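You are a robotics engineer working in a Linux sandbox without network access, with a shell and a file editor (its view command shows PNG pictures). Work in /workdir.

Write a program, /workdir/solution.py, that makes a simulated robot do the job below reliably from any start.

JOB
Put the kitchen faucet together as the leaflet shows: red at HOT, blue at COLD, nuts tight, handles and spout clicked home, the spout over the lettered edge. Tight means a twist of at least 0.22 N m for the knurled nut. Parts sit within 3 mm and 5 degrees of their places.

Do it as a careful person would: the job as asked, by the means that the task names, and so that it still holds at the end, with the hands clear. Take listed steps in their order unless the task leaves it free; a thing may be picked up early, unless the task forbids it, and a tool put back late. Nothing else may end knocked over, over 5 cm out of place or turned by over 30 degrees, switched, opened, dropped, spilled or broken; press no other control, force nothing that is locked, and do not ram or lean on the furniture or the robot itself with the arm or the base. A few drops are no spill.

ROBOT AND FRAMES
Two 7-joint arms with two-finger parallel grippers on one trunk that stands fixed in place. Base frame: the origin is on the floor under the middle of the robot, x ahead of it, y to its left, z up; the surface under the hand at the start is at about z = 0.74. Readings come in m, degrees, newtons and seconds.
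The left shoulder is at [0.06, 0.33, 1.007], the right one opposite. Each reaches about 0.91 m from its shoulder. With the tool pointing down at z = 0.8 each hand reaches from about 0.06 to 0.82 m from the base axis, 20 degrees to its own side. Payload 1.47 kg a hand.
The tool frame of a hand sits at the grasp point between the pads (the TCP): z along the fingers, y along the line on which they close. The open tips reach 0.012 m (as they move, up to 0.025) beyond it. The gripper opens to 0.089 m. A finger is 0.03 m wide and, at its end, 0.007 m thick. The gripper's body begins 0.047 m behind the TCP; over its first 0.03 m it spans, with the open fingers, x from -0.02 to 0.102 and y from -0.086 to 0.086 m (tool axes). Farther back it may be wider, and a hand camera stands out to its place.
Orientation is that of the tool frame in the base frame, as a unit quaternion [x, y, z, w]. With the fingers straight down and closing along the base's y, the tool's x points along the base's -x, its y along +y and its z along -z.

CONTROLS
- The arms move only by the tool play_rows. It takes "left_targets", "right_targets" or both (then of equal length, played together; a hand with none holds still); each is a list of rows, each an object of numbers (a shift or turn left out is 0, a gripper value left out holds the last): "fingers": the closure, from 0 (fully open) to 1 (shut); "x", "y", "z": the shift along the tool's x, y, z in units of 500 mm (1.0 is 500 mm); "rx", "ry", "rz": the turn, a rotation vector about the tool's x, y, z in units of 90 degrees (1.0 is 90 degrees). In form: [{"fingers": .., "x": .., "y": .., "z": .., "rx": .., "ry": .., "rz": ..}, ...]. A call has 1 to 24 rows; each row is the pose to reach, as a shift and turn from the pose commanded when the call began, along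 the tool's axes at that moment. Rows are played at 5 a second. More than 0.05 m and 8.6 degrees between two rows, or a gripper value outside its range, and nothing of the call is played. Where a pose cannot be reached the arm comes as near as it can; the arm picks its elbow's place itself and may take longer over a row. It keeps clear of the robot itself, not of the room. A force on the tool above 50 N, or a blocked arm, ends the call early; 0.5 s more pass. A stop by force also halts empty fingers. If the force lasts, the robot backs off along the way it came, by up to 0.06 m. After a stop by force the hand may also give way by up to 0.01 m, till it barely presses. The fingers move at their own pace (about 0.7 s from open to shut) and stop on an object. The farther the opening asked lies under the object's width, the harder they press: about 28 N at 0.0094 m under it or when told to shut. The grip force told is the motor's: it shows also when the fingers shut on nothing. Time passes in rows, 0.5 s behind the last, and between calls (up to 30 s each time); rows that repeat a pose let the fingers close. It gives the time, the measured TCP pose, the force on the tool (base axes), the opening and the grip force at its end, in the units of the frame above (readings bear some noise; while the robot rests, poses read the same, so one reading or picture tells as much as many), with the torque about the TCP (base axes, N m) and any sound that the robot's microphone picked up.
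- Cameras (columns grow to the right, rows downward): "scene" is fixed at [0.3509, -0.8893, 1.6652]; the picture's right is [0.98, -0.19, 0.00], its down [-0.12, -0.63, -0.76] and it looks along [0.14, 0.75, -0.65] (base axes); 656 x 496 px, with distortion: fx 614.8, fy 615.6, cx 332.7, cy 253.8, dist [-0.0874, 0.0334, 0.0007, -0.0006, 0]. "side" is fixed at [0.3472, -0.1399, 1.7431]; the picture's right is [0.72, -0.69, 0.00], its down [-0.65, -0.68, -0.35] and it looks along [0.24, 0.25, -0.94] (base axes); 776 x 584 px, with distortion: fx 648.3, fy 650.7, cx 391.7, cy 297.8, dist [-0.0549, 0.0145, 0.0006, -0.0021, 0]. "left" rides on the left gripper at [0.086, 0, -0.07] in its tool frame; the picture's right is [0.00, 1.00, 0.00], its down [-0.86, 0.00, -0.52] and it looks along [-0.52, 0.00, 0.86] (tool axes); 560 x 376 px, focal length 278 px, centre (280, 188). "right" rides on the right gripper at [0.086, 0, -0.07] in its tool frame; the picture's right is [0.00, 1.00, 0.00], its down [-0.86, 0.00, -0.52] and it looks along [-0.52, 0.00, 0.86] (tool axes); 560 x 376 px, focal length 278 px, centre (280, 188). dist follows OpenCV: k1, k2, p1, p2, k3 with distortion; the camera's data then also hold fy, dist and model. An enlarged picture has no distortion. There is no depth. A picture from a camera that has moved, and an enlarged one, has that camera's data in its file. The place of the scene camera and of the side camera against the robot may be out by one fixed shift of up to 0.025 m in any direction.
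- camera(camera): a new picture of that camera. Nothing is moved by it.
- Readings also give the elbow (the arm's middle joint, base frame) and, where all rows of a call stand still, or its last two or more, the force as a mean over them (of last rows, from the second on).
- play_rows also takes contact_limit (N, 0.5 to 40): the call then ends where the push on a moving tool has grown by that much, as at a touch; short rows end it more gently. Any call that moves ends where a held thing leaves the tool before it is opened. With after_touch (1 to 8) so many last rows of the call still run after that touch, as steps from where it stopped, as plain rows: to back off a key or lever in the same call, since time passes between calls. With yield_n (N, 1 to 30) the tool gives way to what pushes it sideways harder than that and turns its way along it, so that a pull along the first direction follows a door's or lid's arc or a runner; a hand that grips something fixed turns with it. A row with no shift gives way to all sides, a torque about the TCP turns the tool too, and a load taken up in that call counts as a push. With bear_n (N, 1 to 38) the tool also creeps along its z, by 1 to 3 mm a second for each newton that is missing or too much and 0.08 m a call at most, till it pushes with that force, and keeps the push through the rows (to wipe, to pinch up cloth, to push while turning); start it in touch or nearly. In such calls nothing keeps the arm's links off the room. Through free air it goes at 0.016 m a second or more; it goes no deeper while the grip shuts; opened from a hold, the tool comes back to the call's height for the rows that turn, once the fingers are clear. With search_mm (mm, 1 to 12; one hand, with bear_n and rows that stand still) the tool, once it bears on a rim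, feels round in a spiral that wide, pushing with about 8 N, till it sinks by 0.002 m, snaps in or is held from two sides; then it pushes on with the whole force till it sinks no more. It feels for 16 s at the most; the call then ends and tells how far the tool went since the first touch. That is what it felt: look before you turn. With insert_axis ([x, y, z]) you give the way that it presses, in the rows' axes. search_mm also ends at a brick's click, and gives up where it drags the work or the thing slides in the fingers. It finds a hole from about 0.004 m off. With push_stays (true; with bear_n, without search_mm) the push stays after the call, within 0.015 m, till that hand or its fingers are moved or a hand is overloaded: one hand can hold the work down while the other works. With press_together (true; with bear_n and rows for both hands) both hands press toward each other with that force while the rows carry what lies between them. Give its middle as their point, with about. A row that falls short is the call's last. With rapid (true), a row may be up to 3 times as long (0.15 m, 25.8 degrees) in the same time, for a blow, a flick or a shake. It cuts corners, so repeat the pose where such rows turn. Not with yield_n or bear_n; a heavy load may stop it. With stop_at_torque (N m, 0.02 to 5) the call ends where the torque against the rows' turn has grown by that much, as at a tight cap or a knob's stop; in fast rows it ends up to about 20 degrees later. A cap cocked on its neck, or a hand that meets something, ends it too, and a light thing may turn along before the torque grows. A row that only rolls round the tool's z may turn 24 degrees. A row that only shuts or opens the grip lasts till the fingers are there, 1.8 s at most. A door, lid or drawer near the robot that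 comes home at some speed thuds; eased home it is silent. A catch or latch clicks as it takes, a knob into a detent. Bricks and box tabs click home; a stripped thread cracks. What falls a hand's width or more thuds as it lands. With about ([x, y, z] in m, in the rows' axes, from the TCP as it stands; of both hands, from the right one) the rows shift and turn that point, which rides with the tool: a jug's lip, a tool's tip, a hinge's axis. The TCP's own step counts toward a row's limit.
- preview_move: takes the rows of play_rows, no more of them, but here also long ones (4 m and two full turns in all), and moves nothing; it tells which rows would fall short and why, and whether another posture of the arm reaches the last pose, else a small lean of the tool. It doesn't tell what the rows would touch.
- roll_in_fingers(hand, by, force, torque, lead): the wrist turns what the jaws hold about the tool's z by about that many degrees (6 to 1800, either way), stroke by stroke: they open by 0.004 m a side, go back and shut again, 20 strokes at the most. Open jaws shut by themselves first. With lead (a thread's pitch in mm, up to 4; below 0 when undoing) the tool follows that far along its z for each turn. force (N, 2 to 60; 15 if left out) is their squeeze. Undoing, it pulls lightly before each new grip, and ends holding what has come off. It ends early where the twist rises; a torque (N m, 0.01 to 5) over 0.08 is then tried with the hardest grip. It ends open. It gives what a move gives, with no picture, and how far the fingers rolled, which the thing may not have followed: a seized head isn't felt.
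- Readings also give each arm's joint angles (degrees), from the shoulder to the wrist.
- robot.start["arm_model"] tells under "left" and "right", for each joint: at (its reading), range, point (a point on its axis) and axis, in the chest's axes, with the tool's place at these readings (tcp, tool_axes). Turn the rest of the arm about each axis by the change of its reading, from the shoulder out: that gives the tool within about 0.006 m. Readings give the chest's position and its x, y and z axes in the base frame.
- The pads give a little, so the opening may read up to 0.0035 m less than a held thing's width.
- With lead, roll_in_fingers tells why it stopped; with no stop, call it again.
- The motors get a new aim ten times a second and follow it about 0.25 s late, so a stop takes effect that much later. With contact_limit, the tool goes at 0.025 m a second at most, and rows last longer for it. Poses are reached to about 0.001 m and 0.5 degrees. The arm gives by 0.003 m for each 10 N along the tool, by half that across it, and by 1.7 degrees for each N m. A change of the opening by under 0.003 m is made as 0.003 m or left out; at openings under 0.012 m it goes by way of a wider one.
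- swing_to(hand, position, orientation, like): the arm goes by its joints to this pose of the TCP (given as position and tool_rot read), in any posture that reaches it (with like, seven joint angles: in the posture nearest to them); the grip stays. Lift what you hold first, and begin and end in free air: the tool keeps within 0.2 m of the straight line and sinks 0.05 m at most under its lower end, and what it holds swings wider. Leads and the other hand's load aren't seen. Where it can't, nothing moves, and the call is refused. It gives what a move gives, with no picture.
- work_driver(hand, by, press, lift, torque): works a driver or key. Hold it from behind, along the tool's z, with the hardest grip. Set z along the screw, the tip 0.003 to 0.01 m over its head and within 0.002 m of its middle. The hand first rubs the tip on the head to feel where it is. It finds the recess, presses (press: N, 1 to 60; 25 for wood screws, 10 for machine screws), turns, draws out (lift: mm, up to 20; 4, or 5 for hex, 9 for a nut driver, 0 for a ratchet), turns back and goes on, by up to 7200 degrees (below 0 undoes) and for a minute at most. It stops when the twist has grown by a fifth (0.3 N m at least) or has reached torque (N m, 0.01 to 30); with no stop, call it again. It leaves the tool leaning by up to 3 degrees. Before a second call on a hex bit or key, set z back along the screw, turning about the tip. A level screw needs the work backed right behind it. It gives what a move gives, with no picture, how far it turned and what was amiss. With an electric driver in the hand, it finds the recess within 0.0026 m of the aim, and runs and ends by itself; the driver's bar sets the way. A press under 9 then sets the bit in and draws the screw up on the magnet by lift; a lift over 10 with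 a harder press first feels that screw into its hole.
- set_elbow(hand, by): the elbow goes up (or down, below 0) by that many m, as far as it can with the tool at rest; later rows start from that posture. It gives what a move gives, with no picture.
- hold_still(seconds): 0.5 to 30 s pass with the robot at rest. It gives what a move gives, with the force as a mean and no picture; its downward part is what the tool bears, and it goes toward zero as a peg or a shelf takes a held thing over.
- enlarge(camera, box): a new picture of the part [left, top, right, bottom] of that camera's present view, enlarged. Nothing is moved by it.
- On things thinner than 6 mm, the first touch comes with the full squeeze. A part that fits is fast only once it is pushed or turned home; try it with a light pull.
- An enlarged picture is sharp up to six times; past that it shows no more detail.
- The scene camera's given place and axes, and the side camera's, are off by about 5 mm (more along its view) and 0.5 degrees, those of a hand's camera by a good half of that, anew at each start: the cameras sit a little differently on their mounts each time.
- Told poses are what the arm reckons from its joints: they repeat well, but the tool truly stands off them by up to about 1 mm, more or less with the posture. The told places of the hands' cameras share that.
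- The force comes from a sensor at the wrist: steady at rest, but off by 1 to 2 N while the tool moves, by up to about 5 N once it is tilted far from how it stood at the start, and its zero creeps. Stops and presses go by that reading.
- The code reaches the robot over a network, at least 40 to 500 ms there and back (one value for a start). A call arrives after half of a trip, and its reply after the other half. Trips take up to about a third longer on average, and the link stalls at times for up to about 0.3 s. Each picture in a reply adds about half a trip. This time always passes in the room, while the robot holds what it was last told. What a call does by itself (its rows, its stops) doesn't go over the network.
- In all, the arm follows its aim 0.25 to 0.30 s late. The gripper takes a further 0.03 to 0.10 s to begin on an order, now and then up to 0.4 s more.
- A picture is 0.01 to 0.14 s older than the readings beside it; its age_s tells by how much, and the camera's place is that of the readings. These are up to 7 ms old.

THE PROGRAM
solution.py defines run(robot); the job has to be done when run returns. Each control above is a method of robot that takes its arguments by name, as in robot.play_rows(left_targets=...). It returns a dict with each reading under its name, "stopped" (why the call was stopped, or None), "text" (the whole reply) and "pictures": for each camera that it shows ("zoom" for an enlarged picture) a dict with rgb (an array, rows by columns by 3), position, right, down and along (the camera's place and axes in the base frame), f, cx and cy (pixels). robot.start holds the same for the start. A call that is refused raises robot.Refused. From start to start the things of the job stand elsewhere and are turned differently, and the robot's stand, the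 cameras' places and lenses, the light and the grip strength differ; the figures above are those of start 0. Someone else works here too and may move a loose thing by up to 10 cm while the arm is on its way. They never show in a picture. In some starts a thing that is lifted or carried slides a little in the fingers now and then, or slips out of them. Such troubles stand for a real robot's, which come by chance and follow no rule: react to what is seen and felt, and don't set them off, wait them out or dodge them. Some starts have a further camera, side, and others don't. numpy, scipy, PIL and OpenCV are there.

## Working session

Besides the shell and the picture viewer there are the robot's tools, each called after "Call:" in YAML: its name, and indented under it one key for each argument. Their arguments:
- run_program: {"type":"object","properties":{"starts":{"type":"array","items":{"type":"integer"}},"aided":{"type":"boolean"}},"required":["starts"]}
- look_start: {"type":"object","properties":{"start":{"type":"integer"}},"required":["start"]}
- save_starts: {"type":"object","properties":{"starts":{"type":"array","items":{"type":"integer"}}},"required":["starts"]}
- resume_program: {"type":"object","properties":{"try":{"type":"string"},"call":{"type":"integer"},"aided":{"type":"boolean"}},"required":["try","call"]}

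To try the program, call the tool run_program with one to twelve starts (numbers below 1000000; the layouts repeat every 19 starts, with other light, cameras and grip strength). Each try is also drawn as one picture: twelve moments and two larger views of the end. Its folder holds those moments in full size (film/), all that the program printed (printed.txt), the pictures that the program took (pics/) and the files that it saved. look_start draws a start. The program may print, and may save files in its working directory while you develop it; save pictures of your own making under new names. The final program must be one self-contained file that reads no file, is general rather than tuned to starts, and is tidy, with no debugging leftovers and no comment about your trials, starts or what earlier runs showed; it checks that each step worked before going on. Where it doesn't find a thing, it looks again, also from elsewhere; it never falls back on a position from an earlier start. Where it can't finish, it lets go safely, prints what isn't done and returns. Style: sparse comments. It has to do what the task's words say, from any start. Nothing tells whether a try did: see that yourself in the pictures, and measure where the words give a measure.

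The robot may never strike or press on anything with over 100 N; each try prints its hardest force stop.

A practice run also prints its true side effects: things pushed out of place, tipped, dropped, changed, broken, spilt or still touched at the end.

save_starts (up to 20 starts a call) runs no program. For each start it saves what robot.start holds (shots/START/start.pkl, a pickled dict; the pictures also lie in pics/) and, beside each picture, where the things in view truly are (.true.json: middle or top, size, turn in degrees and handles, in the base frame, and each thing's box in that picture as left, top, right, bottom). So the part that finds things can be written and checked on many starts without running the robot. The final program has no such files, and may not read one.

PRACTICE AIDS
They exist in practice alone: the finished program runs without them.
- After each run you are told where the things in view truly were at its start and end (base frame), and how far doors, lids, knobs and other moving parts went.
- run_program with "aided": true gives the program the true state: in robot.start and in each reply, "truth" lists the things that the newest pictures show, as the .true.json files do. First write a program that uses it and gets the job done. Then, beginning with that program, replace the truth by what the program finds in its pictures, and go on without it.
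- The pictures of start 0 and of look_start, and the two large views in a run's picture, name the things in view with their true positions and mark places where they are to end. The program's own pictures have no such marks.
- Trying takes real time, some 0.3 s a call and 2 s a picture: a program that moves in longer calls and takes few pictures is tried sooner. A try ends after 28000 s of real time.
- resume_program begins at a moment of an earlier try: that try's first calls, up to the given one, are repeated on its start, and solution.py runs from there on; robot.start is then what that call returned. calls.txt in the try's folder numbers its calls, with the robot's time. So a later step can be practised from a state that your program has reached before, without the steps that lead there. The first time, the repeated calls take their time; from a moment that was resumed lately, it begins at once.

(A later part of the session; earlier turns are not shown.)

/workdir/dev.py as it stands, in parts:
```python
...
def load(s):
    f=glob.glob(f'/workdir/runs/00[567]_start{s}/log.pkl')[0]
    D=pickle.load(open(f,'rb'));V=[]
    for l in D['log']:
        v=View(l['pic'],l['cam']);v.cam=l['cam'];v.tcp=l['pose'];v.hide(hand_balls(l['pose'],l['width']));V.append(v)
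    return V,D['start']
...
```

```bash
cd /workdir && grep -n travel runs/025_start28/notes.txt | awk '$NF>5' ; grep -n -B6 -A6 "179.332" runs/025_start28/notes.txt | cut -c1-200; echo; grep "travel\|take\|DONE" runs/025_start30/notes.txt | cut -c1-170; python - <<'E'
import pickle
st=pickle.load(open('/workdir/shots/0/start.pkl','rb'));print(st['arm_model']['left']['range'],st['arm_model']['right']['range'])
E
```

```text
382:   travel left 57 [ 50.9 -27.5   3.4 120.   -2.3  65.6  11.2] [ 89.8  -33.64   0.   127.33 -44.54  76.69 -98.22] 94.779
383:   travel left 30 [ 50.9 -27.5   3.4 120.   -2.3  65.6  11.2] [  53.12  -43.63    0.    145.36  -26.39   38.71 -142.02] 52.000
384:   travel left 31 [ 39.5 -28.3   7.7 126.7   7.5  53.   53.9] [ 36.53 -29.2    0.   142.79  15.76  22.49 159.39] 110.686
395:   travel left 60 [ 51.   -5.1   2.6  81.5  -8.1  94.  -38.1] [ 88.26 -33.28   0.   133.36 -45.72  71.1  -94.64] 173.437
396:   travel left 24 [ 51.   -5.8   2.4  82.6  -8.1  92.9 -39.4] [  51.9   -41.65    0.    150.65  -30.13   31.75 -137.84] 150.008
397:   travel left 40 [ 51.   -5.8   2.4  82.6  -8.1  92.9 -39.4] [ 34.48 -44.54   0.   153.84  16.39  27.15 157.87] 179.332
391-    [right play_rows t=1771 p=[ 642.7 -103.8  898.2]] stopped in row 2 (right hand): touch | 
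392-   lowered 22.771 [ 0.24  0.19 -0.05]
393-    [right play_rows t=1787 p=[ 646.9 -109.5  871.5]] stopped in row 3 (right hand): it sank and bears again, or is held from two sides | 
394-   searched -4.329 [ 3.8  -5.41 -3.33] [-0.39 -0.48  2.48]
395-   travel left 60 [ 51.   -5.1   2.6  81.5  -8.1  94.  -38.1] [ 88.26 -33.28   0.   133.36 -45.72  71.1  -94.64] 173.437
396-   travel left 24 [ 51.   -5.8   2.4  82.6  -8.1  92.9 -39.4] [  51.9   -41.65    0.    150.65  -30.13   31.75 -137.84] 150.008
397:   travel left 40 [ 51.   -5.8   2.4  82.6  -8.1  92.9 -39.4] [ 34.48 -44.54   0.   153.84  16.39  27.15 157.87] 179.332
398-   travel left 23 [  76.3  -60.9   -5.3  151.   -39.3   59.4 -126.5] [  66.61  -61.02    0.    152.25  -31.27   54.38 -132.79] 0.515
399-   register right [ 0.26  0.87 -0.03] 0.389
400-   register left [ 0.51  0.42 -0.46] 0.225
401-   register left [-0.11  0.14 -0.66] 0.244
402-  square#53 spout s=0.11 d=[-3.47  9.21  4.17] r=[ 1.62  0.36 -5.69] yaw -5.6 tilt 0.0 | true-fit [-1.    3.55 -0.32] yaw -96.0 tilt 2
403-     push [0. 0. 0.] [-0.39 -0.43  2.67] [0.11 0.   0.03] 0

   travel left 22 [   2.    17.4   13.6   89.9   -3.6   75.9 -162.4] [  13.44   17.16    0.     89.74    0.8    76.   -165.19] 1.128
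   travel left 12 [  17.8   24.6   23.5   78.3   -6.    86.5 -153.9] [  35.57   22.67    0.     79.1     2.8    85.74 -159.9 ] 1.567
   travel left 18 [ 11.5  23.8   9.4  81.    8.4  74.4 -87.1] [ 18.71  23.73   0.    80.52  12.38  75.23 -89.08] 0.470
   travel left 16 [ 17.7  18.1  -1.1  98.5  10.6  42.9 -24.6] [ 16.73  18.12   0.    98.35   9.76  42.92 -23.9 ] 0.357
   travel left 15 [ 30.9  20.4 -19.5  99.5  -8.3  49.4  52. ] [ 13.95  19.54   0.    99.16 -17.26  50.24  57.35] 1.450
   travel left 16 [ 32.9  14.1 -25.5  97.    6.4  70.3 109.2] [ 10.3   12.94   0.    96.99   0.    70.08 113.82] 0.581
   travel left 29 [ 27.8 -55.4 -35.9 135.8 -28.9  93.2 -56. ] [-30.22 -39.91   0.   137.52   0.    82.4  -90.23] 1.944
   travel right 21 [  -0.8   15.    10.1   93.1   -2.1   75.  -163.3] [   7.84   14.91    0.     92.87    0.8    75.13 -165.25] 0.684
   travel right 12 [  13.1   17.1   21.2   88.4   -2.8   82.6 -156. ] [  30.92   16.41    0.     88.01    2.78   83.11 -160.23] 0.385
   travel right 18 [  8.2  19.8   7.8  86.4   9.5  73.7 -88.3] [ 14.44  19.08   0.    87.22  12.51  73.31 -89.88] 0.966
   travel right 16 [ 14.2  15.3  -1.4 102.3  11.1  41.8 -24.9] [ 13.    15.41   0.   102.17   9.98  41.85 -24.22] 0.321
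   travel right 15 [ 26.8  19.6 -19.  100.6  -9.6  48.7  53. ] [  9.94  18.86   0.   100.16 -17.34  49.95  57.51] 0.355
   travel right 16 [ 27.4  14.5 -25.4  96.3   6.5  70.9 109.1] [  5.12  13.1    0.    96.79  -0.    70.11 113.82] 0.849
   take spout right 0.040 [0. 0. 0.] 49.409 45.000 [ 0.7  -0.24  0.74]
   travel right 37 [  11.2    7.7   -9.   144.3  125.3   29.  -137.2] [   2.41    7.52    0.    144.1   125.44   27.71 -138.08] 0.729
   travel right 35 [  2.8  45.3 -17.9  73.2  57.4  82.5  59.9] [-8.55 43.7   0.   74.16 45.99 76.51 64.12] 1.452
   travel left 34 [  66.4   28.5  -15.7   78.8  -16.9   48.5 -132.6] [  54.71   27.97    0.     78.05  -26.75   50.65 -127.42] 1.558
   travel left 48 [ 42.3  48.1 -32.2  47.6  54.8  78.7 105.7] [ 28.28  45.07   0.    48.86  30.35  71.65 112.22] 0.695
   travel left 12 [ 64.2  46.2 -47.1  57.3  44.5  70.6 143.5] [ 40.14  38.69   0.    59.26   7.89  62.42 157.69] 1.219
   take deck plate left 0.076 [0. 0. 0.] 0.000 0.000 [ 0.65 -0.02  0.79]
   travel right 28 [ -1.2 -43.2 -20.3 137.2 -13.5  84.4 -74.7] [-30.27 -39.91   0.   137.53   0.    82.39 -90.27] 1.334
   travel left 17 [ 77.5  38.1 -49.5 102.6  34.1  55.6 106. ] [ 35.58  26.96   0.   104.27   0.    48.77 127.43] 0.584
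   travel left 18 [ 51.1  57.4 -41.1  56.7  34.8  76.1 106.3] [ 30.62  50.95   0.    57.96   0.18  70.91 120.56] 1.172
   travel right 36 [-11.7  -7.1  31.7 128.4  33.6  31.4 130.3] [ 20.62  -6.03   0.   128.76  27.2   29.46 135.08] 2.781
   DONE deck plate 212.100
   take hot cartridge left 0.032 [0. 0. 0.] 0.000 0.000 [0.65 0.08 0.8 ]
   travel right 36 [ -0.9 -44.2 -20.2 137.6 -13.9  84.5 -74.2] [-30.27 -39.91   0.   137.53   0.    82.39 -90.27] 1.868
   travel left 18 [ 80.   15.9 -67.6 127.   19.2  48.7  98. ] [ 14.37   6.08   0.   128.07   0.    45.85 112.22] 0.901
   travel left 17 [ 53.8  46.8 -48.4  74.7  34.4  73.3 110.3] [ 22.97  37.22   0.    75.97  -0.39  66.86 128.19] 1.667
   travel right 38 [ 11.    3.1  25.5 129.4  56.5   6.3 116.8] [ 36.27   2.72   0.   129.03  59.88   7.13 114.11] 1.570
   DONE hot cartridge 292.800
   take cold cartridge right 0.032 [0. 0. 0.] 0.000 0.000 [ 0.65 -0.12  0.8 ]
   travel left 31 [ 27.2 -54.3 -36.  135.4 -28.3  92.8 -57.1] [-30.22 -39.91   0.   137.52   0.    82.4  -90.23] 0.812
   travel right 38 [ 24.5  35.2  35.8  92.7 -23.2  59.6 -26.6] [ 52.88  30.     0.    93.57  -0.    56.44 -40.9 ] 1.011
   travel right 21 [ -3.8  37.8  32.2  81.1 -20.5  66.9 -59.2] [ 19.41  34.18   0.    80.83   0.07  65.41 -70.72] 0.724
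   travel left 33 [ 63.5  17.5 -10.8 106.2 -54.2  40.5 -88.4] [ 53.81  17.21   0.   105.8  -57.36  42.67 -87.04] 1.636
   DONE cold cartridge 382.000
   take hot nut left 0.064 [0. 0. 0.] 0.000 0.000 [0.65 0.08 0.82]
   travel right 29 [-39.4 -40.3   6.5 137.3   4.3  82.9 -94.8] [-30.27 -39.91   0.   137.53   0.    82.39 -90.27] 1.364
   travel left 47 [ 42.6  -3.4 -28.8 144.9  -2.6  38.1 119.9] [ 13.92  -2.75   0.   144.62   0.01  38.13 117.96] 0.870
   travel left 18 [ 38.5  39.6 -23.1  75.4  15.7  68.3 119.3] [ 22.78  37.59   0.    75.73   0.06  66.94 127.73] 0.504
   travel right 31 [-33.8  14.3  54.4  99.7  19.3  54.9 113.7] [ 14.52   9.15   0.    98.61  33.47  59.25 105.35] 1.636
   travel right 33 [-35.6 -40.3   3.9 137.7   2.4  82.3 -92.9] [-30.27 -39.91   0.   137.53   0.    82.39 -90.27] 0.412
   travel left 14 [ 31.1  38.8 -11.6  77.9   7.9  64.   63.6] [22.87 38.31  0.   77.86 -0.   63.84 67.86] 0.561
   travel right 29 [ -4.8  33.   30.3  84.1  18.1  56.2 100.9] [17.6  30.38  0.   82.45 36.2  61.51 91.46] 2.377
   DONE hot nut 590.800
   take cold nut right 0.064 [0. 0. 0.] 0.000 0.000 [ 0.65 -0.12  0.82]
   travel left 27 [ -0.3 -43.8 -20.6 137.5 -14.1  84.7 -74.1] [-30.22 -39.91   0.   137.52   0.    82.4  -90.23] 2.366
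   travel right 35 [ -1.1  38.4  57.7 107.4 -38.6  56.6 -41.6] [ 48.57  22.92   0.   109.9   -0.    47.19 -66.98] 0.967
   travel right 25 [-16.4  46.3  53.6  80.1 -37.7  72.  -80.3] [  19.41   33.71    0.     82.22   -0.02   63.76 -100.58] 1.357
   travel left 28 [  42.3  -11.    -4.6  138.7  -41.     9.4 -134.4] [  37.93  -10.99    0.    138.98  -37.71    9.18 -137.02] 1.769
   travel left 29 [ -1.4 -43.8 -19.8 137.4 -13.7  84.5 -74.6] [-30.22 -39.91   0.   137.52   0.    82.4  -90.23] 1.345
   travel right 15 [-14.7  46.   49.7  81.4 -35.7  69.1 -66. ] [ 19.4   35.09   0.    83.14  -0.    61.79 -85.6 ] 0.367
   travel left 38 [ 23.6  11.7  18.7 124.4  62.8  -0.4 112.6] [ 41.57  11.55   0.   122.73  72.42   2.55 105.17] 0.519
   DONE cold nut 817.100
   take hot handle left 0.066 [0. 0. 0.] 0.000 0.000 [0.65 0.08 0.84]
   travel right 28 [ -9.8 -42.2 -14.  137.8  -9.4  83.5 -78.9] [-30.27 -39.91   0.   137.53   0.    82.39 -90.27] 2.753
   travel left 48 [ 11.2  33.8  46.  103.8 -29.5  55.1 -94. ] [  50.5    25.1     0.    104.89    0.     50.02 -113.56] 0.672
   travel left 21 [ -0.2  41.   34.5  75.2 -23.4  70.6 -99.7] [  22.89   36.66    0.     75.68    0.06   67.57 -112.33] 2.042
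   travel right 32 [ -6.3   4.7  13.7 112.   50.5  56.   85.1] [  6.85   4.6    0.   111.94  51.87  56.55  84.47] 1.468
   DONE hot handle 895.500
   take cold handle right 0.066 [0. 0. 0.] 0.000 0.000 [ 0.65 -0.12  0.84]
   travel left 25 [-35.2 -39.9   3.6 137.5   2.1  82.5 -92.6] [-30.22 -39.91   0.   137.52   0.    82.4  -90.23] 0.424
   travel right 14 [ -3.2   0.   12.6 139.6   0.   40.6  86.5] [  9.55  -0.05   0.   139.68   0.    40.38  86.43] 0.891
   travel right 16 [  7.7  35.2  16.2  79.6 -10.1  67.1  70.4] [19.44 33.76  0.   80.47 -0.01 66.03 64.21] 1.278
   travel left 31 [-27.   14.2  50.7  97.1  18.8  54.8 117.4] [ 17.69  10.2    0.    95.79  32.3   59.09 109.42] 2.148
   DONE cold handle 959.200
   take collar right 0.063 [0. 0. 0.] 0.000 0.000 [ 0.65 -0.02  0.81]
   travel left 34 [-30.8 -39.9   0.3 137.6   0.3  82.1 -90.4] [-30.22 -39.91   0.   137.52   0.    82.4  -90.23] 1.105
   travel right 27 [  0.   14.7  41.1 126.9 -13.6  42.8 -36.8] [ 40.33  11.01   0.   127.36  -0.    41.64 -46.92] 0.599
   travel right 17 [ 10.1  49.1  29.7  66.3 -23.4  70.4 -51.1] [ 27.69  45.12   0.    67.68  -0.01  67.21 -62.21] 0.618
   travel left 35 [-35.5 -10.9  42.5 132.2  66.2  45.8  83.1] [  9.44  -7.84   0.   132.75  59.42  39.38  86.71] 3.180
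   DONE collar 1017.800
   take spout right 0.040 [0. 0. 0.] 30.080 30.000 [ 0.65 -0.02  0.8 ]
   travel left 35 [-29.8 -40.1  -0.5 137.7  -0.1  82.4 -89.9] [-30.22 -39.91   0.   137.52   0.    82.4  -90.23] 1.342
   travel right 34 [ -28.6   53.3   38.4   68.5   -0.6   71.1 -104.8] [  -5.93   47.27    0.     67.45   30.05   75.67 -119.41] 0.579
   travel right 21 [-11.4  40.2  41.2  87.4   3.6  49.  -72.3] [ 19.16  33.75   0.    85.35  34.68  55.39 -89.5 ] 0.788
   travel left 25 [  13.5  -16.    26.   121.9  -10.1   42.9 -148.9] [  42.42  -14.2     0.    121.25  -20.81   44.92 -141.43] 1.337
   travel left 50 [-13.5   0.4  26.5 102.7  32.3  64.1 106.6] [ 12.96   0.27   0.   102.78  32.36  64.02 106.81] 0.548
   travel left 11 [ 0.6 33.2 26.8 57.1  6.4 89.7 98.6] [15.94 31.39  0.   56.54 21.   91.6  91.62] 0.621
   travel left 42 [  -2.5   32.9   64.4   67.3  -36.1   91.3 -126.1] [  37.81   20.93    0.     68.53   -4.92   84.23 -141.97] 0.731
   DONE spout 1147.600
   travel left 26 [ -53.1  -41.6   16.1  137.    10.5   83.6 -102.4] [-30.22 -39.91   0.   137.52   0.    82.4  -90.23] 1.536
   travel right 24 [-44.6 -40.9  10.1 137.9   6.7  82.4 -97.9] [-30.27 -39.91   0.   137.53   0.    82.39 -90.27] 1.944
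[[-175.0, 175.0], [-116.0, 118.0], [-175.0, 175.0], [-3.0, 181.0], [-175.0, 175.0], [-95.0, 178.0], [-175.0, 175.0]] [[-175.0, 175.0], [-116.0, 118.0], [-175.0, 175.0], [-3.0, 181.0], [-175.0, 175.0], [-95.0, 178.0], [-175.0, 175.0]]
```

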